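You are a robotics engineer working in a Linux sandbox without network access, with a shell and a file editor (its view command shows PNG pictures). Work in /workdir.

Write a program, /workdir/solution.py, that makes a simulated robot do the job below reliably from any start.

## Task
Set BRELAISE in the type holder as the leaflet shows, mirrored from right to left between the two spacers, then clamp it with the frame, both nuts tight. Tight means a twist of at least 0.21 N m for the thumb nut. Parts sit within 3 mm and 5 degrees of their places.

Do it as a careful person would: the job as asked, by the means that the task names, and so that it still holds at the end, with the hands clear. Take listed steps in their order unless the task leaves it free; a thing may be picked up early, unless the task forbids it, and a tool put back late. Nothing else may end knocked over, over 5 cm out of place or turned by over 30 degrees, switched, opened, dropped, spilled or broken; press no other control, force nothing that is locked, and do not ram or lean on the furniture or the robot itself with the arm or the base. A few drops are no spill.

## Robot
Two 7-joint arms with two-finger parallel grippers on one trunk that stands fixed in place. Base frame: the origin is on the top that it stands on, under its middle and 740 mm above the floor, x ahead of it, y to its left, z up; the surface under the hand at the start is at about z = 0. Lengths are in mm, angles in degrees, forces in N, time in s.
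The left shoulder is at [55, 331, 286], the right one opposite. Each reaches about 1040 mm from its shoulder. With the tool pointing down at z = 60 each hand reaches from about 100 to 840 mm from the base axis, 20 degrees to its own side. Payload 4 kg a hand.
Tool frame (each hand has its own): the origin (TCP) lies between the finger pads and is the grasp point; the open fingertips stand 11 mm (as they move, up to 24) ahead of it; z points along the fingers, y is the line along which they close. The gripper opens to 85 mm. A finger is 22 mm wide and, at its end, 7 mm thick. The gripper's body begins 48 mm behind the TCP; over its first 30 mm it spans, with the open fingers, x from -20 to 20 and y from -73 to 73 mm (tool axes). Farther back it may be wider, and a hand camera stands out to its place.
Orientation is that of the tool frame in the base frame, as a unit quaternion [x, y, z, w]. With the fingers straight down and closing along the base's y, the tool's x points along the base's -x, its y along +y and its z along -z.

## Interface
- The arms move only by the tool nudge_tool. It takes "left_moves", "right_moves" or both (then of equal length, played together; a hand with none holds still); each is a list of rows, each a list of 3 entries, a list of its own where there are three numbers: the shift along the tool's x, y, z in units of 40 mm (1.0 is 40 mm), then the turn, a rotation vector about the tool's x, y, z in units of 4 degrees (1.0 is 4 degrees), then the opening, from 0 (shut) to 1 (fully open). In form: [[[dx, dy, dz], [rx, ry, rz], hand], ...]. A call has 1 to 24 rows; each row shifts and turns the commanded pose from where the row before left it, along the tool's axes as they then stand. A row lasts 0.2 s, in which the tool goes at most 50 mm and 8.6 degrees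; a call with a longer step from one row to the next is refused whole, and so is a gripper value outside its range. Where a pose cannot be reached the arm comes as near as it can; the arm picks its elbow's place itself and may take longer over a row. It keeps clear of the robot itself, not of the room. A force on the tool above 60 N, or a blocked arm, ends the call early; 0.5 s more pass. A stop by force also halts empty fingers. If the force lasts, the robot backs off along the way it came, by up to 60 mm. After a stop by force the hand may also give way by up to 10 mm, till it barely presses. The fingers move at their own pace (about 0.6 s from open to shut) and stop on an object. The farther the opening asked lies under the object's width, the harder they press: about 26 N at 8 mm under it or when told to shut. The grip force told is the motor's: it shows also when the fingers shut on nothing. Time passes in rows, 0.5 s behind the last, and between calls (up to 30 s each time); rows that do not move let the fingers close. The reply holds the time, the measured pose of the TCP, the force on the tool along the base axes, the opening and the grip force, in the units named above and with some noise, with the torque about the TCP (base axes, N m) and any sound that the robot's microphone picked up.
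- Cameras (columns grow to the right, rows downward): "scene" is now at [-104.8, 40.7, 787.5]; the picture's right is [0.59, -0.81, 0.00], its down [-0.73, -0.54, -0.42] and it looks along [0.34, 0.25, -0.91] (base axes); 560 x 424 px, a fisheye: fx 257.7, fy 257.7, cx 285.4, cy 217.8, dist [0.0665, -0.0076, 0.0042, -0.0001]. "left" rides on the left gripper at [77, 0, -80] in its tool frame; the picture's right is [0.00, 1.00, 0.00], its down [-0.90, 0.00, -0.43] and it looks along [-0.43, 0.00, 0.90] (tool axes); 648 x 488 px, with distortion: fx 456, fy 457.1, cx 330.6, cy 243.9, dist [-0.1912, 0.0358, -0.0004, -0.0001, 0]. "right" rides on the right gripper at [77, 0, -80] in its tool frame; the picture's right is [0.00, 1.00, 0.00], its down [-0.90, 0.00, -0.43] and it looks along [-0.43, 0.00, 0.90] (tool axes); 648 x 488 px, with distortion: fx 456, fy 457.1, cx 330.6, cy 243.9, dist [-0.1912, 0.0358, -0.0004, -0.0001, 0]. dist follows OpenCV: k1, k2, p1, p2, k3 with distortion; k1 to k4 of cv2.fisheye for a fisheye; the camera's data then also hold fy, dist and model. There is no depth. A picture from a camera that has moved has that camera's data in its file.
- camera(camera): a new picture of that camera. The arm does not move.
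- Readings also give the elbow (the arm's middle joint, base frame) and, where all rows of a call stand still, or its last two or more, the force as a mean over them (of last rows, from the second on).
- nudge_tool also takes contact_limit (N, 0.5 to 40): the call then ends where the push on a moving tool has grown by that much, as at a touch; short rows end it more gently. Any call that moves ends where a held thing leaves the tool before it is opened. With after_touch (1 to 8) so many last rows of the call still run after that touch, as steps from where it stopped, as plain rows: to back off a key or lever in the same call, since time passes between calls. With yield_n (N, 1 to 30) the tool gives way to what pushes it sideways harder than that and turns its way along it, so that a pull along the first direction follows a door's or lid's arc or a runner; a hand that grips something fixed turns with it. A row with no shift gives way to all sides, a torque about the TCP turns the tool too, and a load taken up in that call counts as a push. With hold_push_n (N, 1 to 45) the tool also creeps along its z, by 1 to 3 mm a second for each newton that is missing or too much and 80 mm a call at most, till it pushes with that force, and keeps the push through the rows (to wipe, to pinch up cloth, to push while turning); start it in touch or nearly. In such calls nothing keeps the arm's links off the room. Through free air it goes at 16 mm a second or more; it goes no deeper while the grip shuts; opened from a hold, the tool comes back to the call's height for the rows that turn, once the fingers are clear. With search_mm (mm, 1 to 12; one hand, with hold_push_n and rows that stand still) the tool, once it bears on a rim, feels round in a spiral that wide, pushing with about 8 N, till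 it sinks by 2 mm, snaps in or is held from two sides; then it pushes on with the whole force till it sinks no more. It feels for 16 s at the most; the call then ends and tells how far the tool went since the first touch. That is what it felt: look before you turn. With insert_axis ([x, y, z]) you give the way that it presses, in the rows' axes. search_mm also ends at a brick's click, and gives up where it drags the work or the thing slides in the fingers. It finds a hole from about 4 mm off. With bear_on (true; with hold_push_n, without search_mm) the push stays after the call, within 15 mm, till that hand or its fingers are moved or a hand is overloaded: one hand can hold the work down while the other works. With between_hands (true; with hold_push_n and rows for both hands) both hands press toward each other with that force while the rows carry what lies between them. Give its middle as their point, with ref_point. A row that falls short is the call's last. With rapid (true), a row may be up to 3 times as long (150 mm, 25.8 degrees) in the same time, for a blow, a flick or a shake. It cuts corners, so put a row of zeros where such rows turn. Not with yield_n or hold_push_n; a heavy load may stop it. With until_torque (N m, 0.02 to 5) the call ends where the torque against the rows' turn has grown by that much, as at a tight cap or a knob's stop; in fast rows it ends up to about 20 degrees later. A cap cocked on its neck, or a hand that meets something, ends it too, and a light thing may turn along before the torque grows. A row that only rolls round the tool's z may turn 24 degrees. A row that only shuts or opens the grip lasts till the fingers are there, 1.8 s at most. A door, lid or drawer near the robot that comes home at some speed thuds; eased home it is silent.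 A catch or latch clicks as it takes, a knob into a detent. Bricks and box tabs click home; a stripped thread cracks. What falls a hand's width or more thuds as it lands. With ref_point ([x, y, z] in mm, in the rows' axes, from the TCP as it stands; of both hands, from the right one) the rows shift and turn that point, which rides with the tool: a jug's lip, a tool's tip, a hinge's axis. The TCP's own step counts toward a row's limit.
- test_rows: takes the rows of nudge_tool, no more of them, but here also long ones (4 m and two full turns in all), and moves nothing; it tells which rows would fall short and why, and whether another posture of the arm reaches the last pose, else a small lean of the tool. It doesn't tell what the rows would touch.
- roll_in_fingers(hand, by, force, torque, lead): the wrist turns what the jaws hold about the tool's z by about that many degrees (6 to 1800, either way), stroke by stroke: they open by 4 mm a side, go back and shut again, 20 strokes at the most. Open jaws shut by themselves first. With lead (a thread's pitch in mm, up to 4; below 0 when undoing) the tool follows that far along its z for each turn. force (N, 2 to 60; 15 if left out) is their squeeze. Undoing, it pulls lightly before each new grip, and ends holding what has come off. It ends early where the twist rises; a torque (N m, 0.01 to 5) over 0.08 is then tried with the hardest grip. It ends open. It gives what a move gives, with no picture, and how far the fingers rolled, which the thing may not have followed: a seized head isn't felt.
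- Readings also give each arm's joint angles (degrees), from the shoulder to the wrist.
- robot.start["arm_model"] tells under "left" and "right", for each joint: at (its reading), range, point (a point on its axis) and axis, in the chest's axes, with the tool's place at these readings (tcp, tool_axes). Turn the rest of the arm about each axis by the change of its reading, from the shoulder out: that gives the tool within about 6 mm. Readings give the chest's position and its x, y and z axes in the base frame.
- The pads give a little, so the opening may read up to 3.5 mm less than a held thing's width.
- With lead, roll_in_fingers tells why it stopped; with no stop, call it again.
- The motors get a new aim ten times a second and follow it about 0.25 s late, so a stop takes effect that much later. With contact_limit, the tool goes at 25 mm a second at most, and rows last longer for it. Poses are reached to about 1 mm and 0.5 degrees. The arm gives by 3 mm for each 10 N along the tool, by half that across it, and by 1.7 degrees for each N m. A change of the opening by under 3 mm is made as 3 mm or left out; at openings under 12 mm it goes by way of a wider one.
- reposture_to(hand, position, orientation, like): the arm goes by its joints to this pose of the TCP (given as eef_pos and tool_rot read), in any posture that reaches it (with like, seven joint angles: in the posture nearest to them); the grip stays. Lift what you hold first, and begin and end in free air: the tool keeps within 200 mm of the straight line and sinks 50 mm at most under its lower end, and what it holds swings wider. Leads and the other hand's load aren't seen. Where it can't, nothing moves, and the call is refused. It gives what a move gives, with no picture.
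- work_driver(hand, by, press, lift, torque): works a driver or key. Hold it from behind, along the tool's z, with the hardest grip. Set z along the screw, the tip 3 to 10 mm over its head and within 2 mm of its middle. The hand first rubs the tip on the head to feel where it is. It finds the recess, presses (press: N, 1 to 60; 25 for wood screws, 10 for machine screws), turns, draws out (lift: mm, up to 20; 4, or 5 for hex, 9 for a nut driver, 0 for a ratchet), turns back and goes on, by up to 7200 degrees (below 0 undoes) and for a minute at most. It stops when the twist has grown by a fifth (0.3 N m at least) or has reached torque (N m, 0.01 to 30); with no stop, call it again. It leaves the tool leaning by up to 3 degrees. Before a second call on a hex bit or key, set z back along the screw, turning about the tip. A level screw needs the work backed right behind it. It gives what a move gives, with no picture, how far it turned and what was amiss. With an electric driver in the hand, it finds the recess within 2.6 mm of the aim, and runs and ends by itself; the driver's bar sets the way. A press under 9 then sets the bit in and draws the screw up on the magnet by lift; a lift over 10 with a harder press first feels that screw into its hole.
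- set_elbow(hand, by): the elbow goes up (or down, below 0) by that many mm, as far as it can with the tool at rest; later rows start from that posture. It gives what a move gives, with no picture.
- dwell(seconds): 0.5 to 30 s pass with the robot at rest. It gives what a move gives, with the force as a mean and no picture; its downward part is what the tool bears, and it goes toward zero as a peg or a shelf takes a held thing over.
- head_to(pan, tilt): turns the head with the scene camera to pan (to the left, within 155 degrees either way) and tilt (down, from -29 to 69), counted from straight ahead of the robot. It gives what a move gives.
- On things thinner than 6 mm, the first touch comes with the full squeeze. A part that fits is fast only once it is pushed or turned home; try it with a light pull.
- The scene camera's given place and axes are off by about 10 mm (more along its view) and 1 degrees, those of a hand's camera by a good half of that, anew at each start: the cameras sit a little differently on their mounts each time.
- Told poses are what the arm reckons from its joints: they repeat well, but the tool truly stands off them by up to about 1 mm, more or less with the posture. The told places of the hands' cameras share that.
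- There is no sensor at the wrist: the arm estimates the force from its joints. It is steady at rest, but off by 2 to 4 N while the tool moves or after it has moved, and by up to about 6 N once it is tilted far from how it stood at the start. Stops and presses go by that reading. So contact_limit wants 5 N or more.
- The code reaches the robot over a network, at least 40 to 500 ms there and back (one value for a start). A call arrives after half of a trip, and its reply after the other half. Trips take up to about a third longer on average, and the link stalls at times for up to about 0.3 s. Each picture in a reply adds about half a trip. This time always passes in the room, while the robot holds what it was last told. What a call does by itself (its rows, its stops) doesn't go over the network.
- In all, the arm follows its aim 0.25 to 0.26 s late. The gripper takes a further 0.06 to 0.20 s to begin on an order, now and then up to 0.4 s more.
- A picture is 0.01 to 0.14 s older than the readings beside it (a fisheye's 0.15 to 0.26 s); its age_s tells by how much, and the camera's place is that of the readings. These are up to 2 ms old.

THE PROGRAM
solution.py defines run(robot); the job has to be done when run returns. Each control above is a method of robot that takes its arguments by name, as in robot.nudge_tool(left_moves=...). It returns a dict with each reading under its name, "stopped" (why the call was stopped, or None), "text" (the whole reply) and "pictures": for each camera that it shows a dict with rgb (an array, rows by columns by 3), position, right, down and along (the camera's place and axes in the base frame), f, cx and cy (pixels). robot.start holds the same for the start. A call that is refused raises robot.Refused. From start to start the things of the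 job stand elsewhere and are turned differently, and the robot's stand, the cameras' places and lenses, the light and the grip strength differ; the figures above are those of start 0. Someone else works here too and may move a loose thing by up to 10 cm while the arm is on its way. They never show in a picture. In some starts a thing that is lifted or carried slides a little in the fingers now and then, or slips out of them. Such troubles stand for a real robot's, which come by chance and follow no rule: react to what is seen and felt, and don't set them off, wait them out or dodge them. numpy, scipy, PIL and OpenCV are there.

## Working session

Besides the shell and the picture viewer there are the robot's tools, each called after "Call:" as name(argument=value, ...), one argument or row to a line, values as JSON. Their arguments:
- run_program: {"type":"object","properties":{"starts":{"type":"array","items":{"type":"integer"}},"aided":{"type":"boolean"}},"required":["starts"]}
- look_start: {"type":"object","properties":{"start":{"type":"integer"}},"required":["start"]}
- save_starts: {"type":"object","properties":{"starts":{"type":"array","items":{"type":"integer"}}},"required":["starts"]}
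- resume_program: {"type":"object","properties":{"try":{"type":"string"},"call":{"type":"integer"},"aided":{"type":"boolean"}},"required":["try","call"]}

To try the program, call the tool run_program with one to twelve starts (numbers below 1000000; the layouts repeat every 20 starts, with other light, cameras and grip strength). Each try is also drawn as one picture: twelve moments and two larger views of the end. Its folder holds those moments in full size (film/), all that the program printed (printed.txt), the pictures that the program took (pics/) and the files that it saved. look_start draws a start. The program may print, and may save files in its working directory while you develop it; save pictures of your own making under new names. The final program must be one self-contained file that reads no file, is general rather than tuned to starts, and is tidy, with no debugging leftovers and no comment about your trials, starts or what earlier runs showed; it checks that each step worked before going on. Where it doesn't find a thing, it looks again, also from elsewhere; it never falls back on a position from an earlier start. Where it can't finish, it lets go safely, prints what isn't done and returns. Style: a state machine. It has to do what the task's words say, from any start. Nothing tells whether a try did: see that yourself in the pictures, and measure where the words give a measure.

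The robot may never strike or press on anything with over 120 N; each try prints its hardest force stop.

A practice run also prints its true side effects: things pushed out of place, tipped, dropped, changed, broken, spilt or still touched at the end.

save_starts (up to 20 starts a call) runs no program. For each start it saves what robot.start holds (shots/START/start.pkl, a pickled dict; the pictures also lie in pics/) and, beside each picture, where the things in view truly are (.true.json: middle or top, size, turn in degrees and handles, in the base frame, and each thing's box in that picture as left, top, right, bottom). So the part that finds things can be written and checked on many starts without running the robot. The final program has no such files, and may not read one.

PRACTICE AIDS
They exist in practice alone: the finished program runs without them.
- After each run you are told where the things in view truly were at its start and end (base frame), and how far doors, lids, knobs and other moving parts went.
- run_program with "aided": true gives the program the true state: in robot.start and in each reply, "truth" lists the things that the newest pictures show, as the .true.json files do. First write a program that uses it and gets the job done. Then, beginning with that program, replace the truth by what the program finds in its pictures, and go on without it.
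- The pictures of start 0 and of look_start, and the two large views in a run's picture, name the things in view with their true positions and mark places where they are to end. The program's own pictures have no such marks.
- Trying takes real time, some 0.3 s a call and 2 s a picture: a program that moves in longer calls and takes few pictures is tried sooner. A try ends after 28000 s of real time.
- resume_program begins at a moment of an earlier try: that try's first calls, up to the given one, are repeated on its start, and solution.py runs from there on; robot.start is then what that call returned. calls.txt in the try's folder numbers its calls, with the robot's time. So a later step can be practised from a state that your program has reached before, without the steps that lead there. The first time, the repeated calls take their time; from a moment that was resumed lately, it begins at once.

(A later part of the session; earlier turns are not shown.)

View /tmp/a.png

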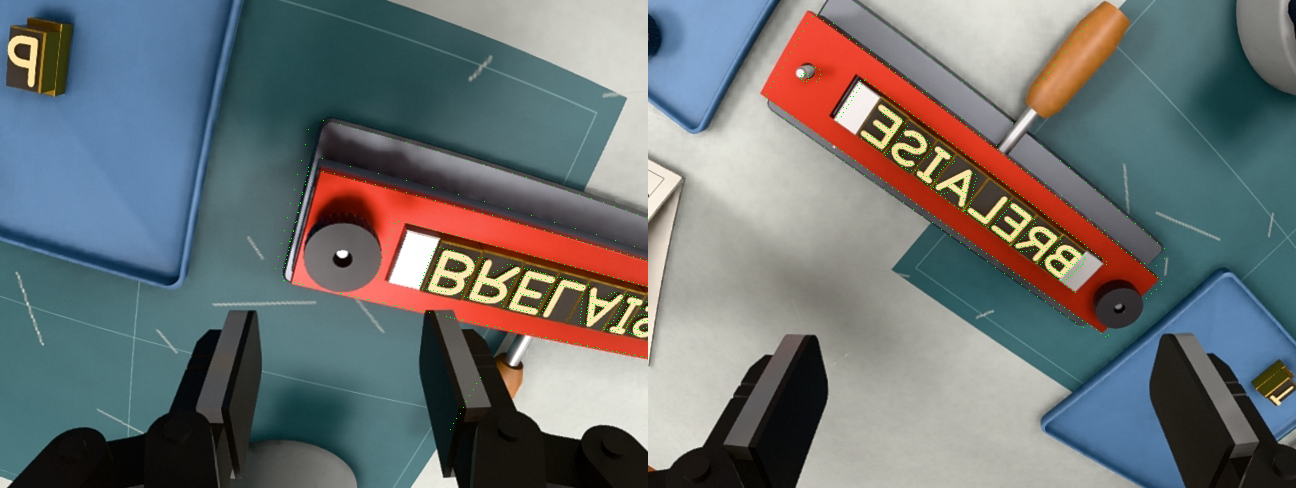

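```bash
cd /workdir/dev; wc -l p*.py; cat build.sh; ls /workdir; grep -n "def see_holder" -A75 p6_bench.py
```

```text
    16 p0_head.py
   113 p1_geom.py
   299 p2_arm.py
   308 p3_cam.py
   204 p4_things.py
   463 p5_see.py
   411 p6_bench.py
   357 p7_plan.py
   232 p8_hands.py
   403 p9_job.py
  2806 total
#!/bin/bash
# build.sh [dbg]
cd /workdir/dev
cat p0_head.py p1_geom.py p2_arm.py p3_cam.py p4_things.py p5_see.py p6_bench.py p7_plan.py p8_hands.py p9_job.py > /tmp/sol.py
if [ "$1" != "" ]; then cat dbg.py dbg2.py >> /tmp/sol.py; [ "$2" != "" ] && cat $2 >> /tmp/sol.py; fi
python -m py_compile /tmp/sol.py && cp /tmp/sol.py ../solution.py && wc -l ../solution.py
dev
dev_bak1
dev_bak2
dev_bak3
dev_bak4
dev_bak5
pics
runs
shots
solution.py
start0
200:    def see_holder(self, view):
201-        """Fit the holder where it was, or else find it anew."""
202-        holder = self.holder
203-        shape = self.assembly() if self.row_proved else HOLDER
204-        others = self.screens([holder], mounted=not self.row_proved)
205-        share = in_view(view, Thing(shape, holder.pose), others) * (norm(holder.middle() - view.eye) < FAR_SIGHT)
206-        if not holder.doubt:
207-            if share < 0.15:
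208-                return
209-            for reach in (0, 4):
210-                where = search(view, shape, turned(holder, np.linspace(-0.3, 0.3, 1 + reach) * reach), reach, 0.7,
211-                               others=others)[1]
212-                seen, fit = refine(view, Thing(shape, where), 1.5, on_level(1.5, 0.6, 0.4), others)
213-                if fit.matched > 0.5:
214-                    if fit.spread[:2].max() < 0.3:
215-                        holder.pose = level(seen.pose)
216-                    return
217-        score, seen = find_holder(view, view.hidden == 0)
218-        if score > 0.15:
219-            seen, fit = refine(view, Thing(shape, seen.pose), 2.0, on_level(2, 1))
220-            if fit.matched > 0.5 and in_view(view, seen) > 0.6:
221-                holder.pose, holder.doubt = level(seen.pose), 0.0
222-                return
223-        if share > 0.4:
224-            holder.doubt = max(holder.doubt, 12.0)
225-
226-    def adjust_rough(self):
227-        """Shift what only the head has seen by the head's error at the nearest thing a hand has seen."""
228-        known = [shape for shape in self.rough if self.large[shape].doubt < 6]
229-        for shape in self.rough.keys() - {HOLDER, *known} if known else ():
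230-            near = min(known, key=lambda other: apart(self.rough[other], self.rough[shape]))
231-            error = self.large[near].pose[:2, 3] - self.rough[near][:2, 3]
232-            if norm(error) < 1.5 * SCENE_DOUBT:
233-                self.large[shape].pose, self.large[shape].doubt = shift(*error) @ self.rough[shape], 12.0
234-
235-    def see_loose(self, view):
236-        """Find the loose parts in view, and forget those that are gone."""
237-        holder = view.cover(np.vstack([corners_of(self.holder.boxes()[1:2]), *(part.corners() for part in self.on_holder()),
238-                                       apply(self.holder.pose, outline(244, 46, HOLDER_TOP + RELIEF, 40, 0)[:, :3])]))
239-        found = [thing for thing in read_letters(view, self.floor_at)
240-                 if self.free_standing(thing) and not view.at(holder, view.project(apply(thing.pose, [(0, 0, RELIEF)])[0]))]
241-        found += self.find_frame(view)
242-        for thing in self.loose:
243-            if thing.shape is not FRAME and not self.overlaps(thing, found):
244-                found += self.follow(view, thing)
245-        unseen = [thing for thing in self.loose
246-                  if not self.overlaps(thing, found) and not self.plainly_shows(view, thing)]
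247-        solid = found + unseen + self.on_holder() + [self.holder]
248-        known = np.zeros_like(view.hidden)
249-        for thing in solid + [self.large[shape] for shape in self.large if shape is CLOTH_TRAY]:
250-            for box in thing.boxes(1 + thing.doubt / 2):
251-                view.cover(corners_of([box]), 1, known)
252-        screens = Boxes([box for thing in solid for box in thing.boxes()])
253-        for patch in odd_patches(view, known)[:8]:
254-            middle = view.ground(patch, 14).mean(0)
255-            studied = sum(norm((point - middle)[:2]) < 20 for point in self.barren)
256-            if self.on_table(middle, 30) and norm(middle - view.eye) < FAR_SIGHT and studied < 2:
257-                thing = guess(view, patch, self.floor_at, screens)
258-                if thing and not self.overlaps(thing, found + unseen) and self.free_standing(thing):
259-                    found.append(thing)
260-                elif part_like(view, patch) and all(norm(hint - middle) > 20 for hint in self.hints):
261-                    self.hints.append(middle)
262-        for thing in found:
263-            thing.doubt = norm(thing.middle() - view.eye) / 400
264-        self.loose = found + unseen
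265-        self.hints = [hint for hint in self.hints if all(norm(hint - thing.middle()) > 18 for thing in self.loose)]
266-
267-    def dismiss(self, point):
268-        """Drop the guesses and hints at a point."""
269-        self.loose = [thing for thing in self.loose if not thing.guessed or norm((thing.middle() - point)[:2]) > 18]
270-        self.hints = [hint for hint in self.hints if norm((hint - point)[:2]) > 18]
271-
272-    def study(self, views, point):
273-        """Tell from several views what lies at a point; brass close by may be what was seen, at another height."""
274-        self.dismiss(point)
275-        near = [(*xy, self.floor_at((*xy, 0)) + rise) for rise in (11, 20)
```

```bash
cd /workdir/dev; cat p9_job.py
```

```text
# ---------------------------------------------------------------------------------------------
# The job, as a state machine
# ---------------------------------------------------------------------------------------------

MOST_TROUBLES, MOST_STATES = 12, 260    # in any one step, before the job is given up
WIGGLES = (0.0, 0.0, 1.3, 2.2)


class State(Enum):
    SURVEY = auto()         # find the table and the large things with the head
    CHOOSE = auto()         # decide what to do next
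    SEARCH = auto()         # look for the next part with a hand's camera
    STUDY = auto()          # look from several sides at what one view leaves in doubt
    STUDY_FRAME = auto()    # the same for a frame that doesn't lie flat
    APPROACH = auto()       # go above a part and look at it closely
    GRASP = auto()
    SET_DOWN = auto()       # stand the held part on a clear spot, to take it anew
    SET_BLOCK = auto()
    LAY_FRAME = auto()
    START_NUT = auto()
    CHECK = auto()          # see that the part just let go sits in its place
    INSPECT = auto()        # go over the whole holder: before it is clamped, and after a mishap
    TIGHTEN = auto()
    RECOVER = auto()
    FINISH = auto()
    DONE = auto()


class Job:
    """Each state is a method that returns the next state. Any trouble leads to RECOVER."""

    def __init__(self, robot):
        self.robot = robot
        self.hands = Hands(robot)
        self.bench = self.planner = self.move = None
        self.trying = []                # the arm and the tool's pose that the present step aims at
        self.last_seen = None           # where the search for the next part begins
        self.suspect = None             # the point to study
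        self.lost = []                  # the shapes of parts that may have fallen on the holder
        self.in_doubt = False           # whether the mounted parts may have been disturbed
        self.nuts = {}                  # for the step of each started nut: the twists that it still has to bear
        self.trays_seen = set()
        self.troubles, self.states = Counter(), Counter()
        self.given_up = False

    def run(self, state=State.SURVEY):
        while state is not State.DONE:
            self.states[self.step] += 1
            if self.states[self.step] > MOST_STATES or self.troubles[self.step] > MOST_TROUBLES:
                self.given_up = True
            if self.given_up and state is not State.FINISH and not self.hands.holds():
                state = State.FINISH
            try:
                state = getattr(self, state.name.lower())()
            except (Trouble, self.robot.Refused) as trouble:
                print(f"{state.name}: {trouble}")
                self.troubles[self.step] += 1
                state = State.FINISH if self.given_up else State.RECOVER

    @property
    def step(self):
        return len(self.bench.mounted) if self.bench else 0

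    @property
    def place(self):
        """The part of this step, at its pose on the holder."""
        return place_of(self.step)

    @property
    def goal(self):
        """The same in the base frame."""
        return Thing(self.place.shape, self.bench.holder.pose @ self.place.pose)

    @property
    def likely_place(self):
        """Where the part of this step is looked for first."""
        home = self.bench.large.get(TYPE_TRAY if self.place.shape in ROW else CLAMP_TRAY, self.bench.holder)
        return home.middle() if self.last_seen is None else self.last_seen

    def survey(self):
        hands = self.hands
        for arm in hands.arms:
            hands.park(arm)
        tables, found = [], {}
        for pan, tilt in ((0, 62), (25, 58), (-25, 58), (0, 48), (50, 62), (-50, 62)):
            table, things = read_scene(hands.survey(pan, tilt))
            tables.append(table)
            found = {**{thing.shape: thing for thing in things}, **found}
            if found.keys() >= {HOLDER, LEAFLET, *TRAY_COLOURS}:
                break
        if HOLDER not in found:
            raise Trouble("the type holder isn't to be seen")
        self.bench = hands.bench = Bench(tables[0], found.values())
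        self.planner = Planner(self.bench, hands.arms)
        return State.CHOOSE

    def choose(self):
        bench = self.bench
        self.trying = []
        if bench.holder.doubt:
            self.hands.look_at(bench.holder.middle(), 290)
            return State.CHOOSE
        strays = [part for part in bench.in_the_way() if part.shape in STEPS[self.step:] or self.step <= len(ROW)]
        if self.lost or not strays and (self.in_doubt or self.step == len(ROW) and not bench.row_proved):
            return State.INSPECT
        if any(self.nuts.values()):
            return State.TIGHTEN
        if self.step == len(STEPS):
            return State.FINISH
        parts, goal = (strays[:1], None) if strays else (self.candidates(), self.goal)
        if not parts:
            return State.SEARCH
        for thing in bench.loose:
            if thing.guessed and min(norm(thing.middle() - part.middle()) for part in parts) < 45:
                self.suspect = thing.middle()
                return State.STUDY_FRAME if thing.shape is FRAME else State.STUDY
        for tray in bench.doubtful_beside(parts + [self.goal]):
            if tray.shape not in self.trays_seen:
                self.trays_seen.add(tray.shape)
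                self.hands.look_at(tray.middle(), 330)
                return State.CHOOSE
        self.move = self.planner.best_move(parts, goal, self.hands.arm)
        if not self.move:
            bench.mistrust(parts)
            self.planner.daring += 1
            raise Trouble(f"no hand can take the {name_of(parts[0].shape)} where it lies")
        return State.APPROACH

    def candidates(self):
        """The loose parts that may be the one for this step; of mere guesses, only the likeliest."""
        shape = self.place.shape
        parts = [part for part in self.bench.loose if part.shape is shape]
        if not parts and shape.name in LETTERS:
            parts = [part for part in self.bench.loose if part.shape in UNREAD and not part.upright()]
        parts.sort(key=lambda part: norm(part.middle() - self.likely_place))
        return [part for part in parts if not part.guessed] or parts[:1]

    def search(self):
        bench = self.bench
        self.suspect = bench.next_hint(self.likely_place)
        if self.suspect is not None:
            return State.STUDY
        point = bench.next_unseen(self.likely_place)
        if point is None:
            bench.forget_seen()
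            self.lost = [self.place.shape]
            raise Trouble(f"the {name_of(self.place.shape)} isn't to be seen")
        self.hands.look_at(point)
        return State.CHOOSE

    def study(self):
        self.bench.study(self.hands.look_round(self.suspect, 200), self.suspect)
        return State.CHOOSE

    def study_frame(self):
        self.bench.study_frame(self.hands.look_round(self.suspect, 280))
        return State.CHOOSE

    def approach(self):
        move, hands = self.move, self.hands
        self.last_seen, self.trying = move.part.middle(), [(move.arm, move.tool())]
        arm = hands.engage(move.arm)
        arm.opening = move.opening
        hands.go(move.tool() @ shift(z=-HOVER))
        hands.observe()
        part = self.bench.again(move.part)
        if part:
            move.part, boxes = part, self.planner.obstacles(part)
            if self.planner.clearance(arm, move.tool(), move.grasp.width, move.opening, boxes) > -0.3:
                return State.GRASP
        else:
            self.bench.forget_seen()
        self.planner.failed += self.trying
        return State.CHOOSE

    def grasp(self):
        move, hands, arm = self.move, self.hands, self.hands.arm
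        tool = move.tool()
        arm.move(tool @ shift(z=-32), step=14)
        if arm.line(tool, step=5, contact_limit=10):
            self.bench.mistrust([move.part])
            raise Trouble(f"the fingers met something beside the {name_of(move.part.shape)}")
        arm.grip(0)
        for _ in range(2):
            if move.mounts and move.part.shape in ROW and abs(arm.width() - FOOT) < 2:
                arm.grip(move.opening)
                arm.line(shift(z=1.5) @ arm.aim)
                arm.grip(0)
        self.bench.loose.remove(move.part)
        self.planner.daring = 0
        if not -5 < arm.width() - move.grasp.width < (3 if move.mounts else 7):
            self.bench.forget_seen()
            raise Trouble(f"the fingers missed the {name_of(move.part.shape)}")
        hands.hold(Thing(move.part.shape, centred(inv(arm.pose()) @ move.part.pose, inv(move.grasp.tool))))
        arm.move(raised(arm.aim, move.part), step=12)
        if not move.mounts:
            return State.SET_DOWN
        return {FRAME: State.LAY_FRAME, NUT: State.START_NUT}.get(move.part.shape, State.SET_BLOCK)

    def set_down(self):
        hands, arm = self.hands, self.hands.arm
        wanted = self.step < len(STEPS) and hands.held.shape is self.place.shape
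        ways = self.planner.mountings(self.goal) if wanted else []
        goal = None
        for _ in range(4):
            if not hands.holds():
                raise Trouble(f"the {name_of(hands.held.shape)} has slipped out of the fingers")
            if goal and self.bench.boxes().distance(goal.corners()).min() > 10:
                break
            part = Thing(hands.held.shape, arm.pose() @ hands.held.pose)
            grasp = Grasp(inv(hands.held.pose), arm.width(), 0)
            plan = self.planner.stage(arm, part, grasp, ways, rests_for(part))
            if not plan:
                raise Trouble(f"there is no room to set down the {name_of(part.shape)}")
            landing, goal = plan
            self.trying = [(arm, landing @ grasp.tool)]
            hands.go(raised(landing @ grasp.tool, Thing(part.shape, landing)))
            hands.observe()
        tool = landing @ inv(hands.held.pose)
        arm.move(shift(z=14) @ tool, step=14)
        arm.line(shift(z=-3) @ tool, step=3, contact_limit=8)
        self.bench.loose.append(goal)
        self.last_seen = goal.middle()
        hands.release(12)
        hands.observe()
        return State.CHOOSE

    def set_block(self):
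        """Lower the block into the channel a little to the left of its place, and slide it up to the row."""
        hands, place, row = self.hands, self.place, self.bench.mounted
        last = self.step == len(ROW) - 1
        space = (3.0 if last else 5.0) + (max(place_of(self.step - 1).pose[0, 3] - row[-1].pose[0, 3], 0) if row else 0)
        beside = shift(-space) @ place.pose
        hands.go(hands.tool_for(shift(z=CARRY_HEIGHT - CHANNEL_FLOOR) @ beside))
        hands.watch()
        hands.align(shift(z=HOLDER_TOP + 4 - CHANNEL_FLOOR) @ beside, [1.2, 0.35, 1.2, 1, 1.5, 0.7])
        self.in_doubt = True
        if last:
            hands.shift_by(x=space + 1.2)
        for wiggle in WIGGLES:
            hands.lower(9, wiggle)
            if hands.arm.lag()[2] < 2:
                break
            hands.shift_by(z=9)
        else:
            raise Trouble(f"the {name_of(place.shape)} doesn't go into the channel")
        miss = hands.miss(place.pose)
        hands.shift_by(x=(0 if last else 2.5) - miss[0], z=1.5 - miss[2])
        hands.shift_by(z=-3)
        if (np.abs(hands.miss(place.pose)[:3] - [1, 0, 0]) > [4, 3, 3]).any():
            raise Trouble(f"the {name_of(place.shape)} doesn't seat")
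        return self.let_go(9)

    def lay_frame(self):
        """Lower the frame onto the studs, over the heads of the blocks, and onto their shoulders."""
        hands, place = self.hands, self.place
        tolerance = [0.5, 0.35, 1.2, 0.7, 0.5, 0.2]
        heights = [STUD_TOP + 3 - HOLDER_TOP, 14, 6, 0]
        hands.go(hands.tool_for(shift(z=62) @ place.pose))
        hands.watch()
        hands.arm.move(hands.tool_for(shift(z=35) @ place.pose), step=10)
        hands.watch()
        hands.align(shift(z=heights[0]) @ place.pose, tolerance)
        self.in_doubt = True
        for high, low in zip(heights, heights[1:]):
            for wiggle in WIGGLES:
                hands.lower(hands.miss(place.pose)[2] - low + (low == 0), wiggle)
                hands.watch()
                miss = hands.miss(shift(z=low) @ place.pose)
                if miss[2] + STUD_PLACE * np.radians(abs(miss[4])) < 2.5:
                    break
                hands.shift_by(z=high - low)
                hands.align(shift(z=high) @ place.pose, tolerance)
            else:
                raise Trouble("the frame doesn't go down")
        return self.let_go(12)

    def start_nut(self):
        """Set the nut on its stud and give it a first turn."""
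        hands, arm, bench = self.hands, self.hands.arm, self.bench
        _, tool = self.planner.rolling(arm, self.goal.pose, mounting_grasps(NUT)[0], bench.boxes())
        spin = yaw_of(inv(bench.holder.pose) @ tool @ hands.held.pose)
        over = shift(z=STUD_TOP + 3 - self.place.pose[2, 3]) @ self.place.pose @ turn(Z, spin)
        hands.go(hands.tool_for(shift(z=20) @ over))
        hands.watch()
        hands.align(over, [0.5, 0.5, 1.2, 1, 1, 9])
        if gap(hands.held.pose, inv(mounting_grasps(NUT)[0].tool))[0] > 5:
            raise Trouble("the nut has slid in the fingers")
        hands.shift_by(z=-6)
        if arm.lag()[2] < 1:
            hands.shift_by(z=-4)
        hands.roll(3 * 144)
        return self.let_go(2)

    def let_go(self, spare):
        self.bench.mounted.append(self.place)
        self.hands.release(spare)
        return State.CHECK

    def check(self):
        bench, step = self.bench, self.step - 1
        self.in_doubt = not bench.see_mounted([self.hands.observe()], step) or bool(bench.holder.doubt)
        if STEPS[step] is NUT:
            self.nuts = {**dict.fromkeys(self.nuts, 1), step: 2}
        self.last_seen = None
        bench.forget_seen()
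        return State.CHOOSE

    def inspect(self):
        """Find what has fallen on the holder; with nothing in the way, see that each mounted part is in its place."""
        bench = self.bench
        views = self.hands.look_round(bench.holder.pose[:3, 3] + [0, 0, HOLDER_TOP], 250)
        unclamped = range(self.step) if self.step <= len(ROW) else [self.step - 1]
        missing = [step for step in unclamped if not bench.see_mounted(views, step)]
        lost, self.lost = set(self.lost), []
        for shape in lost & {SPACER, NUT}:
            bench.search_holder(views, shape)
        self.suspect = bench.brass_on_holder(views) if lost - {SPACER, FRAME, NUT} else None
        if self.suspect is not None:
            return State.STUDY
        if bench.holder.doubt or missing and bench.in_the_way():
            return State.CHOOSE
        if missing:
            views = self.hands.look_round(bench.on_holder()[missing[0]].middle(), 200)
            missing = [step for step in missing if not bench.see_mounted(views, step)]
        if missing:
            self.last_seen = bench.on_holder()[missing[0]].middle()
            self.lost = [STEPS[step] for step in missing]
            self.nuts = {step: twists for step, twists in self.nuts.items() if step < missing[0]}
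            bench.unmount(missing)
            bench.forget_seen()
            raise Trouble(f"the {name_of(STEPS[missing[0]])} isn't in its place")
        self.in_doubt, bench.row_proved = False, self.step >= len(ROW)
        return State.CHOOSE

    def tighten(self):
        """Turn a nut until it bears the tightening torque, and see that it then lies on the frame."""
        hands, bench = self.hands, self.bench
        step = max(step for step, twists in self.nuts.items() if twists)
        seat = bench.holder.pose @ place_of(step).pose
        arm, tool = self.planner.roller(seat, hands.arm)
        hands.engage(arm)
        arm.opening = 2 * NUT_RADIUS + 14
        hands.go(shift(z=HOVER) @ tool)
        self.in_doubt = not bench.see_mounted([hands.observe()], step)
        if bench.holder.doubt:
            raise Trouble("the type holder isn't where it was")
        height = bench.mounted[step].pose[2, 3] - place_of(step).pose[2, 3]
        stud = bench.holder.pose @ shift(z=max(height, 0)) @ place_of(step).pose
        tool = shift(*stud[:3, 3] - seat[:3, 3]) @ tool
        arm.move(shift(z=22) @ tool, step=14)
        arm.expect(arm.line(tool, step=5, contact_limit=10))
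        twisted = hands.roll(10 * 144)
        hands.release(2)
        if twisted and self.nuts[step] == 1 and height > 2.5 and not self.in_doubt:
            raise Trouble("the nut binds before it reaches the frame")
        self.nuts[step] = self.nuts[step] - 1 if twisted else 2
        return State.CHOOSE

    def recover(self):
        hands, arm = self.hands, self.hands.arm
        if not self.bench:
            return State.SURVEY
        self.planner.failed += [*self.trying, (arm, arm.aim)]
        self.trying, self.trays_seen = [], set()
        arm.follow([arm.aim] * 3)
        if hands.held and apart(arm.aim, self.bench.holder.pose) < 260:
            self.in_doubt, self.lost = True, [hands.held.shape] + [SPACER] * (hands.holds() and self.step < len(ROW))
        if hands.held and not hands.holds():
            self.last_seen = arm.aim[:3, 3] * [1, 1, 0]
            self.bench.forget_seen()
            hands.hold(None)
        if not hands.held and arm.aim[2, 3] < 85:
            hands.release(9)
        hands.rise(arm)
        if np.abs(arm.angles() - arm.inverse(arm.aim, arm.angles())[0]).max() > 30 or not arm.inverse(arm.aim)[1]:
            hands.retreat()
        if not hands.held:
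            arm.grip(FULL_OPENING, 4)
        hands.observe()
        return State.SET_DOWN if hands.held else State.CHOOSE

    def finish(self):
        hands, arm = self.hands, self.hands.arm
        for shape in STEPS[self.step:]:
            print(f"Not done: the {name_of(shape)} isn't mounted")
        for _ in filter(None, self.nuts.values()):
            print("Not done: a nut isn't tight")
        try:
            if hands.holds():
                arm.line(shift(z=-arm.aim[2, 3]) @ arm.aim, step=5, contact_limit=8)
            if hands.holds() or arm.aim[2, 3] < 85:
                hands.release(9)
            hands.park(arm)
        except (Trouble, self.robot.Refused):
            arm.line(shift(z=100) @ arm.aim)
        return State.DONE


def run(robot):
    Job(robot).run()
```

```bash
cd /workdir/dev; sed -n 1,200p p6_bench.py; cat ld.py
```

```text
# ---------------------------------------------------------------------------------------------
# What is known of the table
# ---------------------------------------------------------------------------------------------

TRAY_COLOURS = {TYPE_TRAY: ("blue", 7), CLAMP_TRAY: ("blue", 7), CLOTH_TRAY: ("pink", 30)}
SCENE_DOUBT = 35.0


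class Bench:
    """The large things, the loose parts, and the parts already mounted on the holder."""

    def __init__(self, table, large):
        self.table = table
        self.large = {thing.shape: Thing(thing.shape, thing.pose, SCENE_DOUBT) for thing in large}
        self.rough = {thing.shape: thing.pose for thing in large}
        self.loose = []
        self.hints = []     # points where something showed that could not be told
        self.barren = []    # points that were studied in vain
        self.mounted = []   # with their poses on the holder
        self.row_proved = False
        self.cells = np.array([(x, y, 12.0) for x, y in product(range(-150, 720, 30), range(-900, 901, 30))
                               if self.on_table((x, y), 10)])
        self.unseen = np.ones(len(self.cells), bool)

    @property
    def holder(self):
        return self.large[HOLDER]

    def on_holder(self):
        return [Thing(part.shape, self.holder.pose @ part.pose) for part in self.mounted]

    def things(self, but=(), mounted=True):
        return [thing for thing in [*self.large.values(), *self.loose, *self.on_holder() * mounted] if thing not in but]

    def in_the_way(self):
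        """The loose parts that lie on top of the holder or in its channel, the leftmost first."""
        space = Boxes([(self.holder.pose @ shift(z=40), (248, 52, 40))])
        found = [part for part in self.loose if space.distance(apply(part.pose, part.shape.edges[:, :3])).min() < 0]
        return sorted(found, key=lambda part: (inv(self.holder.pose) @ part.pose)[0, 3])

    def beside(self, part):
        """The other loose parts that lie close to this one."""
        near = Boxes(part.boxes())
        return [other for other in self.loose
                if other is not part and near.distance(apply(other.pose, other.shape.edges[:, :3])).min() < 14]

    def doubtful_beside(self, parts):
        """The trays that only the head has seen and that may stand close to one of these parts."""
        corners = np.vstack([part.corners() for part in parts])
        return [tray for tray in self.large.values() if tray.shape in TRAY_COLOURS and tray.doubt > 6
                and Boxes(tray.boxes(tray.doubt)).distance(corners).min() < 30]

    def unmount(self, missing):
        """Forget the missing ones of the mounted parts, and count those that came after them as loose again."""
        first = min(missing)
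        self.loose += [part for step, part in enumerate(self.on_holder()) if step > first and step not in missing]
        del self.mounted[first:]
        self.row_proved &= first > len(ROW)

    def boxes(self, but=(), extra=()):
        """The things as obstacles, each grown by its doubt."""
        return Boxes([box for thing in [*self.things(but), *extra] for box in thing.boxes(thing.doubt)])

    def screens(self, but=(), mounted=True):
        """The things as they hide one another."""
        return Boxes([box for thing in self.things(but, mounted) for box in thing.boxes()] or [slab(1, 1, -2, -1)])

    def from_edge(self, point):
        return cv2.pointPolygonTest(self.table, (float(point[0]), float(point[1])), True)

    def on_table(self, point, margin=0.0):
        return self.from_edge(point) > margin

    def risk(self, point):
        """A cost for handling a part at a point from which it could tumble off the table or under the leaflet."""
        room = Boxes(self.large[LEAFLET].boxes()).distance(point[None], 160)[0] if LEAFLET in self.large else 160
        return max(280 - self.from_edge(point), 0) + 160 - room

    def floor_at(self, point):
        """The height of what a part would stand on at a point."""
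        floors = [(HOLDER, CHANNEL_LENGTH, CHANNEL_WIDTH, CHANNEL_FLOOR), (HOLDER, 244, 46, HOLDER_TOP),
                  (HOLDER, 250, 78, 8), (TYPE_TRAY, 200, 190, TRAY_FLOOR), (CLAMP_TRAY, 270, 150, TRAY_FLOOR)]
        if len(self.mounted) > len(ROW):
            floors[:2] = [(HOLDER, CHANNEL_LENGTH, HEAD, CHANNEL_FLOOR + RELIEF),
                          (HOLDER, 244, 50, HOLDER_TOP + FRAME_THICKNESS)]
        for shape, length, width, height in floors:
            if shape in self.large:
                x, y, _ = np.abs(apply(inv(self.large[shape].pose), [point])[0])
                if x < length / 2 and y < width / 2:
                    return height
        return 0.0

    def spots(self, room, near, but=()):
        """Well spaced points of bare table with this much room, those near the given points first."""
        points = np.array([(x, y, 20.0) for x, y in product(range(220, 600, 20), range(-500, 600, 20))
                           if self.on_table((x, y), 90)])
        points = points[self.boxes(but).distance(points, room + 1) > room]
        chosen = []
        cost = cdist(points[:, :2], np.array(near)[:, :2]).sum(1) + [self.risk(point) for point in points]
        for point in points[np.argsort(cost)]:
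            if all(norm(point - other) > 55 for other in chosen):
                chosen.append(point)
        return chosen

    def next_hint(self, near):
        """A point to study, once the table has been seen well beyond it; else None."""
        nearest = min(norm(self.cells[self.unseen] - near, axis=1), default=np.inf)
        self.hints.sort(key=lambda hint: -norm(hint - near))
        return self.hints.pop() if self.hints and norm(self.hints[-1] - near) + 120 < nearest else None

    def next_unseen(self, near):
        """The middle of the unseen patch of table that is nearest to a point, or None."""
        cells = self.cells[self.unseen]
        if not len(cells):
            return None
        nearest = cells[norm(cells - near, axis=1).argmin()]
        self.unseen &= norm(self.cells - nearest, axis=1) > 45
        return cells[norm(cells - nearest, axis=1) < 110].mean(0)

    def mistrust(self, parts):
        """Have these parts studied anew before anything is done with them."""
        for part in parts:
            part.guessed = True

    def forget_seen(self):
        self.unseen[:] = True
        self.hints, self.barren = [], []

    def again(self, part):
        """The same part as the newest picture shows it, if it is still in its place."""
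        seen = self.overlaps(part, self.loose)
        if seen and seen.shape is part.shape and not (seen.guessed and seen.shape is FRAME):
            poses = seen.pose @ turn(Z, range(0, 360, part.shape.period))
            seen.pose = poses[norm(poses[:, :3, :3] - part.pose[:3, :3], axis=(1, 2)).argmin()]
            distance, angle = gap(seen.pose, part.pose)
            if distance < 8 and angle < 12:
                return seen
        return None

    def update(self, view):
        """Take in a picture from a hand."""
        if LEAFLET in self.large:
            view.hide(apply(self.large[LEAFLET].pose, LEAFLET.edges[:, :3]), 8)
        self.see_holder(view)
        if CLOTH_TRAY not in self.large:
            self.find_cloth(view)
        for shape in TRAY_COLOURS:
            if shape in self.large:
                self.see_tray(view, self.large[shape])
        self.adjust_rough()
        self.see_loose(view)
        shown = view.shows(view.project(self.cells[:, None] + ring(0, 0, 28, 8)[:, :3])).all(1)
        self.unseen &= ~(shown & (norm(self.cells - view.eye, axis=1) < FAR_SIGHT - 50))

    def find_cloth(self, view):
        """Take in the cloth's tray, which an arm may have hidden from the head."""
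        for patch in blobs(morph(view.colours["pink"], cv2.MORPH_OPEN, 7), 2500 * (view.focal[0] / view.eye[2]) ** 2)[:1]:
            middle = view.ground(patch, 30).mean(0)
            score, tray = fit_region(view, CLOTH_TRAY, "pink", 30, middle, 110)
            if score > 0.1 and self.on_table(middle) and norm(middle - view.eye) < 550:
                self.large[CLOTH_TRAY] = replace(tray, doubt=SCENE_DOUBT)

    def see_tray(self, view, tray):
        colour, height = TRAY_COLOURS[tray.shape]
        if in_view(view, tray) < 0.2 or norm(tray.middle() - view.eye) > 550:
            return
        others = self.screens([tray])
        plain = view
        if colour == "blue":
            mirror = apply(self.holder.pose, corners_of(HOLDER.boxes[:2]))
            plain = view.only(filled(view.colours[colour] & (view.cover(mirror, 2) == 0)))
            plain.hidden |= morph(view.colours["red"], cv2.MORPH_DILATE, 19)
            plain.hide(mirror, 5)

        def fitted(thing, reach, prior):
            seen, fit = refine(plain, silhouette(view, thing) if colour == "blue" else thing, reach, prior, others)
            return Thing(tray.shape, level(seen.pose)), fit

        if tray.doubt < 6:
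            seen, fit = fitted(tray, 2.5, on_level(0.3, 0.2, 0.1, 0.02))
            if fit.matched > 0.3 or fit.shown < 30:
                tray.pose = seen.pose if fit.matched > 0.5 else tray.pose
                return
        score, rough = fit_region(view, tray.shape, colour, height, tray.middle(), 70)
        if score < 0.3:
            return
        poses = turned(rough, np.r_[-8:9, 82:99])
        where = search(plain, tray.shape, poses, 30, 2, others=others)[1]
        seen, fit = fitted(Thing(tray.shape, where), 5, on_level(4, 2, 0.1, 0.02))
        if fit.matched > 0.35 and fit.spread[:2].max() < 0.5 and in_view(view, seen) > 0.55:
            tray.pose, tray.doubt = seen.pose @ turn(Z, 180 * (seen.pose[:, X] @ tray.pose[:, X] < 0)), 1.0

    def assembly(self):
        """The holder together with its letters and frame, which still show when little else of it does."""
        marks = [placed(part.pose, part.shape.edges[part.shape.edges[:, 2] > (FACE if part.shape in ROW else 0)])
                 for part in self.mounted if part.shape is not NUT]
        boxes = [box for part in self.mounted for box in part.boxes()]
        return replace(HOLDER, boxes=HOLDER.boxes + boxes, edges=np.vstack([HOLDER.edges, *marks]))

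    def see_holder(self, view):
"""offline loader for dbg pickles"""
import sys, glob, pickle, os
import numpy as np, cv2
_src=''.join(open('/workdir/dev/'+f).read()+'\n' for f in os.environ.get('PARTS','p0_head.py p1_geom.py p2_arm.py p3_cam.py p4_things.py p5_see.py p6_bench.py p7_plan.py').split())
exec(compile(_src,'parts','exec'))
np.set_printoptions(suppress=True,linewidth=200,precision=2)
def rundir(s):
    for pre in ('008','009','010'):
        d='/workdir/runs/%s_start%d'%(pre,s)
        if os.path.isdir(d): return d
def loadp(f):
    p=pickle.load(open(f,'rb')); p['rgb']=cv2.imdecode(p['rgb'],1); p['file']=f; p['cam']=f[:-4].split('_')[-1]; return p
def pics(d):
    if isinstance(d,int): d=rundir(d)
    return [loadp(f) for f in sorted(glob.glob(d+'/p[0-9]*.pkl'))]
def truth(ps,s=None):
    out=[]
    L=[t for p in ps for t in (p.get('truth') or [])]
    if s is not None: L+=[t for f in glob.glob('/workdir/shots/%d/pics/*.true.json'%s) for t in _tj(f)]
    for t in L:
        if not any(o['name']==t['name'] and norm(np.array(o['centre'])-t['centre'])<6 for o in out): out.append(t)
    return out
def _tj(f):
    import json
    j=json.load(open(f)); return j if isinstance(j,list) else j.get('things',[])
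def mkview(p,ps=None):
    if p['cam']=='scene': return View(p,told_pose(p))
    h=p['cam']; told,mount,cal=(ps[-1] if ps else p)['extra'][h]
    c=HandCamera.__new__(HandCamera); c.told,c.mount,c.calibrated=told,mount,cal
    first=[q for q in (ps or [p]) if q['cam']==h][:2]; c.white=table_colour(first[0]['rgb'][60:300,160:480].reshape(-1,3))
    if not cal and ps:
        c.calibrate([(q,q['reading'][h+'_gripper_width']) for q in first]); ps[-1]['extra'][h]=(told,c.mount,c.calibrated)
    r=p['reading']; T=pose(Rotation.from_quat(r[h+'_tool_rot']).as_matrix(),r[h+'_eef_pos'])
    return c.view(p,T,r[h+'_gripper_width'])
def save(f,im): cv2.imwrite(f,np.ascontiguousarray(im[...,::-1]) if im.ndim==3 else im)
def tile(ims,cols):
    h=max(i.shape[0] for i in ims); w=max(i.shape[1] for i in ims); rows=-(-len(ims)//cols)
    o=np.zeros((rows*h,cols*w,3),np.uint8)
    for k,i in enumerate(ims):
        if i.ndim==2: i=np.dstack([i]*3)
        o[k//cols*h:k//cols*h+i.shape[0],k%cols*w:k%cols*w+i.shape[1]]=i
    return o

def draw(v,things,im=None,col=(0,255,0),k=1):
    im=cv2.resize(v.rgb,None,fx=k,fy=k,interpolation=cv2.INTER_CUBIC) if im is None else im
    for t in things:
        for x,y in (v.project(apply(t.pose,seen_edges(v,t.shape,t.pose)[:,:3]))+.5)*k-.5: cv2.circle(im,(int(round(x)),int(round(y))),0 if k<2 else 1,col,-1)
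    return im

class FakeLink:
    def __init__(s,reading): s.reading=reading
_ST={}
def arms_at(p,s):
    if s not in _ST: _ST[s]=pickle.load(open('/workdir/shots/%d/start.pkl'%(s%20),'rb'))
    link=FakeLink(_ST[s]); A={h:Arm(link,h) for h in ('left','right')}; A['left'].other=A['right']; A['right'].other=A['left']; link.reading=p['reading']
    for a in A.values(): a.aim=a.pose()
    return A

def shape_of(n,w):
    for s in [*LETTERS.values(),SPACER,*UNREAD,HOLDER,FRAME,NUT,LEAFLET,TYPE_TRAY,CLAMP_TRAY,CLOTH_TRAY]:
        if s.name==n and (w is None or s.width==w): return s
def th(t): return Thing(shape_of(t[0],t[1]),*t[2:])
def state(f,s=None):
    """(picture, view, bench, held, arms) as they were just before picture f was taken in"""
    p=loadp(f) if isinstance(f,str) else f; e=p['extra']; h=p['cam']; s=int(p['file'].split('_start')[1].split('/')[0].split('_')[0]) if s is None else s
    A=arms_at(p,s)
    for n,a in A.items(): a.camera.told,a.camera.mount,a.camera.calibrated,a.camera.white=e['cams'][n]
    a=A[h]; v=a.camera.view(p,a.pose(),a.width()); v.hide_capsules(a.body()+a.other.capsules())
    B=e['bench']; b=Bench(B['table'],[th(t) for t in B['large']]); b.large={t.shape:t for t in map(th,B['large'])}; b.rough={shape_of(k,None):m for k,m in B['rough'].items()}
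    b.loose=[th(t) for t in B['loose']]; b.mounted=[th(t) for t in B['mounted']]; b.row_proved=B.get('proved',len(b.mounted)>=10)
    return p,v,b,e['held'] and th(e['held']),A
def pk(run,n): return min(glob.glob('/workdir/runs/%s/p[0-9]*.pkl'%run),key=lambda f:abs(int(f.split('/p')[-1][:4])-n-.1))
def show(run,ns,out='/tmp/a.png',k=1,cols=2,crop=None,over=True):
    ims=[]
    if os.path.exists(out): os.remove(out)
    for n in ns:
        p,v,b,held,A=state(pk(run,n)); im=draw(v,[],k=k)
        if over:
            im=draw(v,b.large.values(),im,(255,0,255),k); im=draw(v,b.loose+b.on_holder(),im,k=k)
            if held: im=draw(v,[Thing(held.shape,v.tool@held.pose)],im,(255,0,0),k)
        if crop: im=im[crop[1]*k:crop[3]*k,crop[0]*k:crop[2]*k].copy()
        cv2.putText(im,str(n),(3,14),0,.5,(255,255,0),1); ims.append(im)
    save(out,tile(ims,cols))

def true_things(p):
    out=[]
    for t in p.get('truth') or []:
        out.append(t)
    return out
class _U(pickle.Unpickler):
    def persistent_load(s,k):
        if k[0]=='shape': return shape_of(k[1],k[2])
        if k[0]=='cls': return globals().get(k[1]) or type(k[1],(),{})
        if k[0]=='link': return s.link
        return None
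def job(run,n,name=None):
    """the job's snapshot nearest to call n"""
    fs=glob.glob('/workdir/runs/%s/s*_%s.st'%(run,name or '*')); f=min(fs,key=lambda f:abs(int(f.split('/')[-1][1:5])-n))
    u=_U(open(f,'rb')); u.link=FakeLink(loadp(pk(run,int(f.split('/')[-1][1:5])))['reading']); j=u.load(); j.bench.__dict__.setdefault('barren',[]); j.planner.__dict__.setdefault('daring',0); return j
def desc(t): return '%s%g[%.0f %.0f %.0f]t%.0f y%.0f%s'%(t.shape.name,t.shape.width,*t.middle(),np.degrees(np.arccos(np.clip(t.pose[2,2],-1,1))),yaw_of(t.pose),'?'*t.guessed)
def tru(run,n,word=''):
    p=loadp(pk(run,n)); return [(q['name'][:9],q['centre'],q.get('tilt')) for q in p['truth'] if word in q['name'] and (word or q.get('tilt',0)>3)]
```

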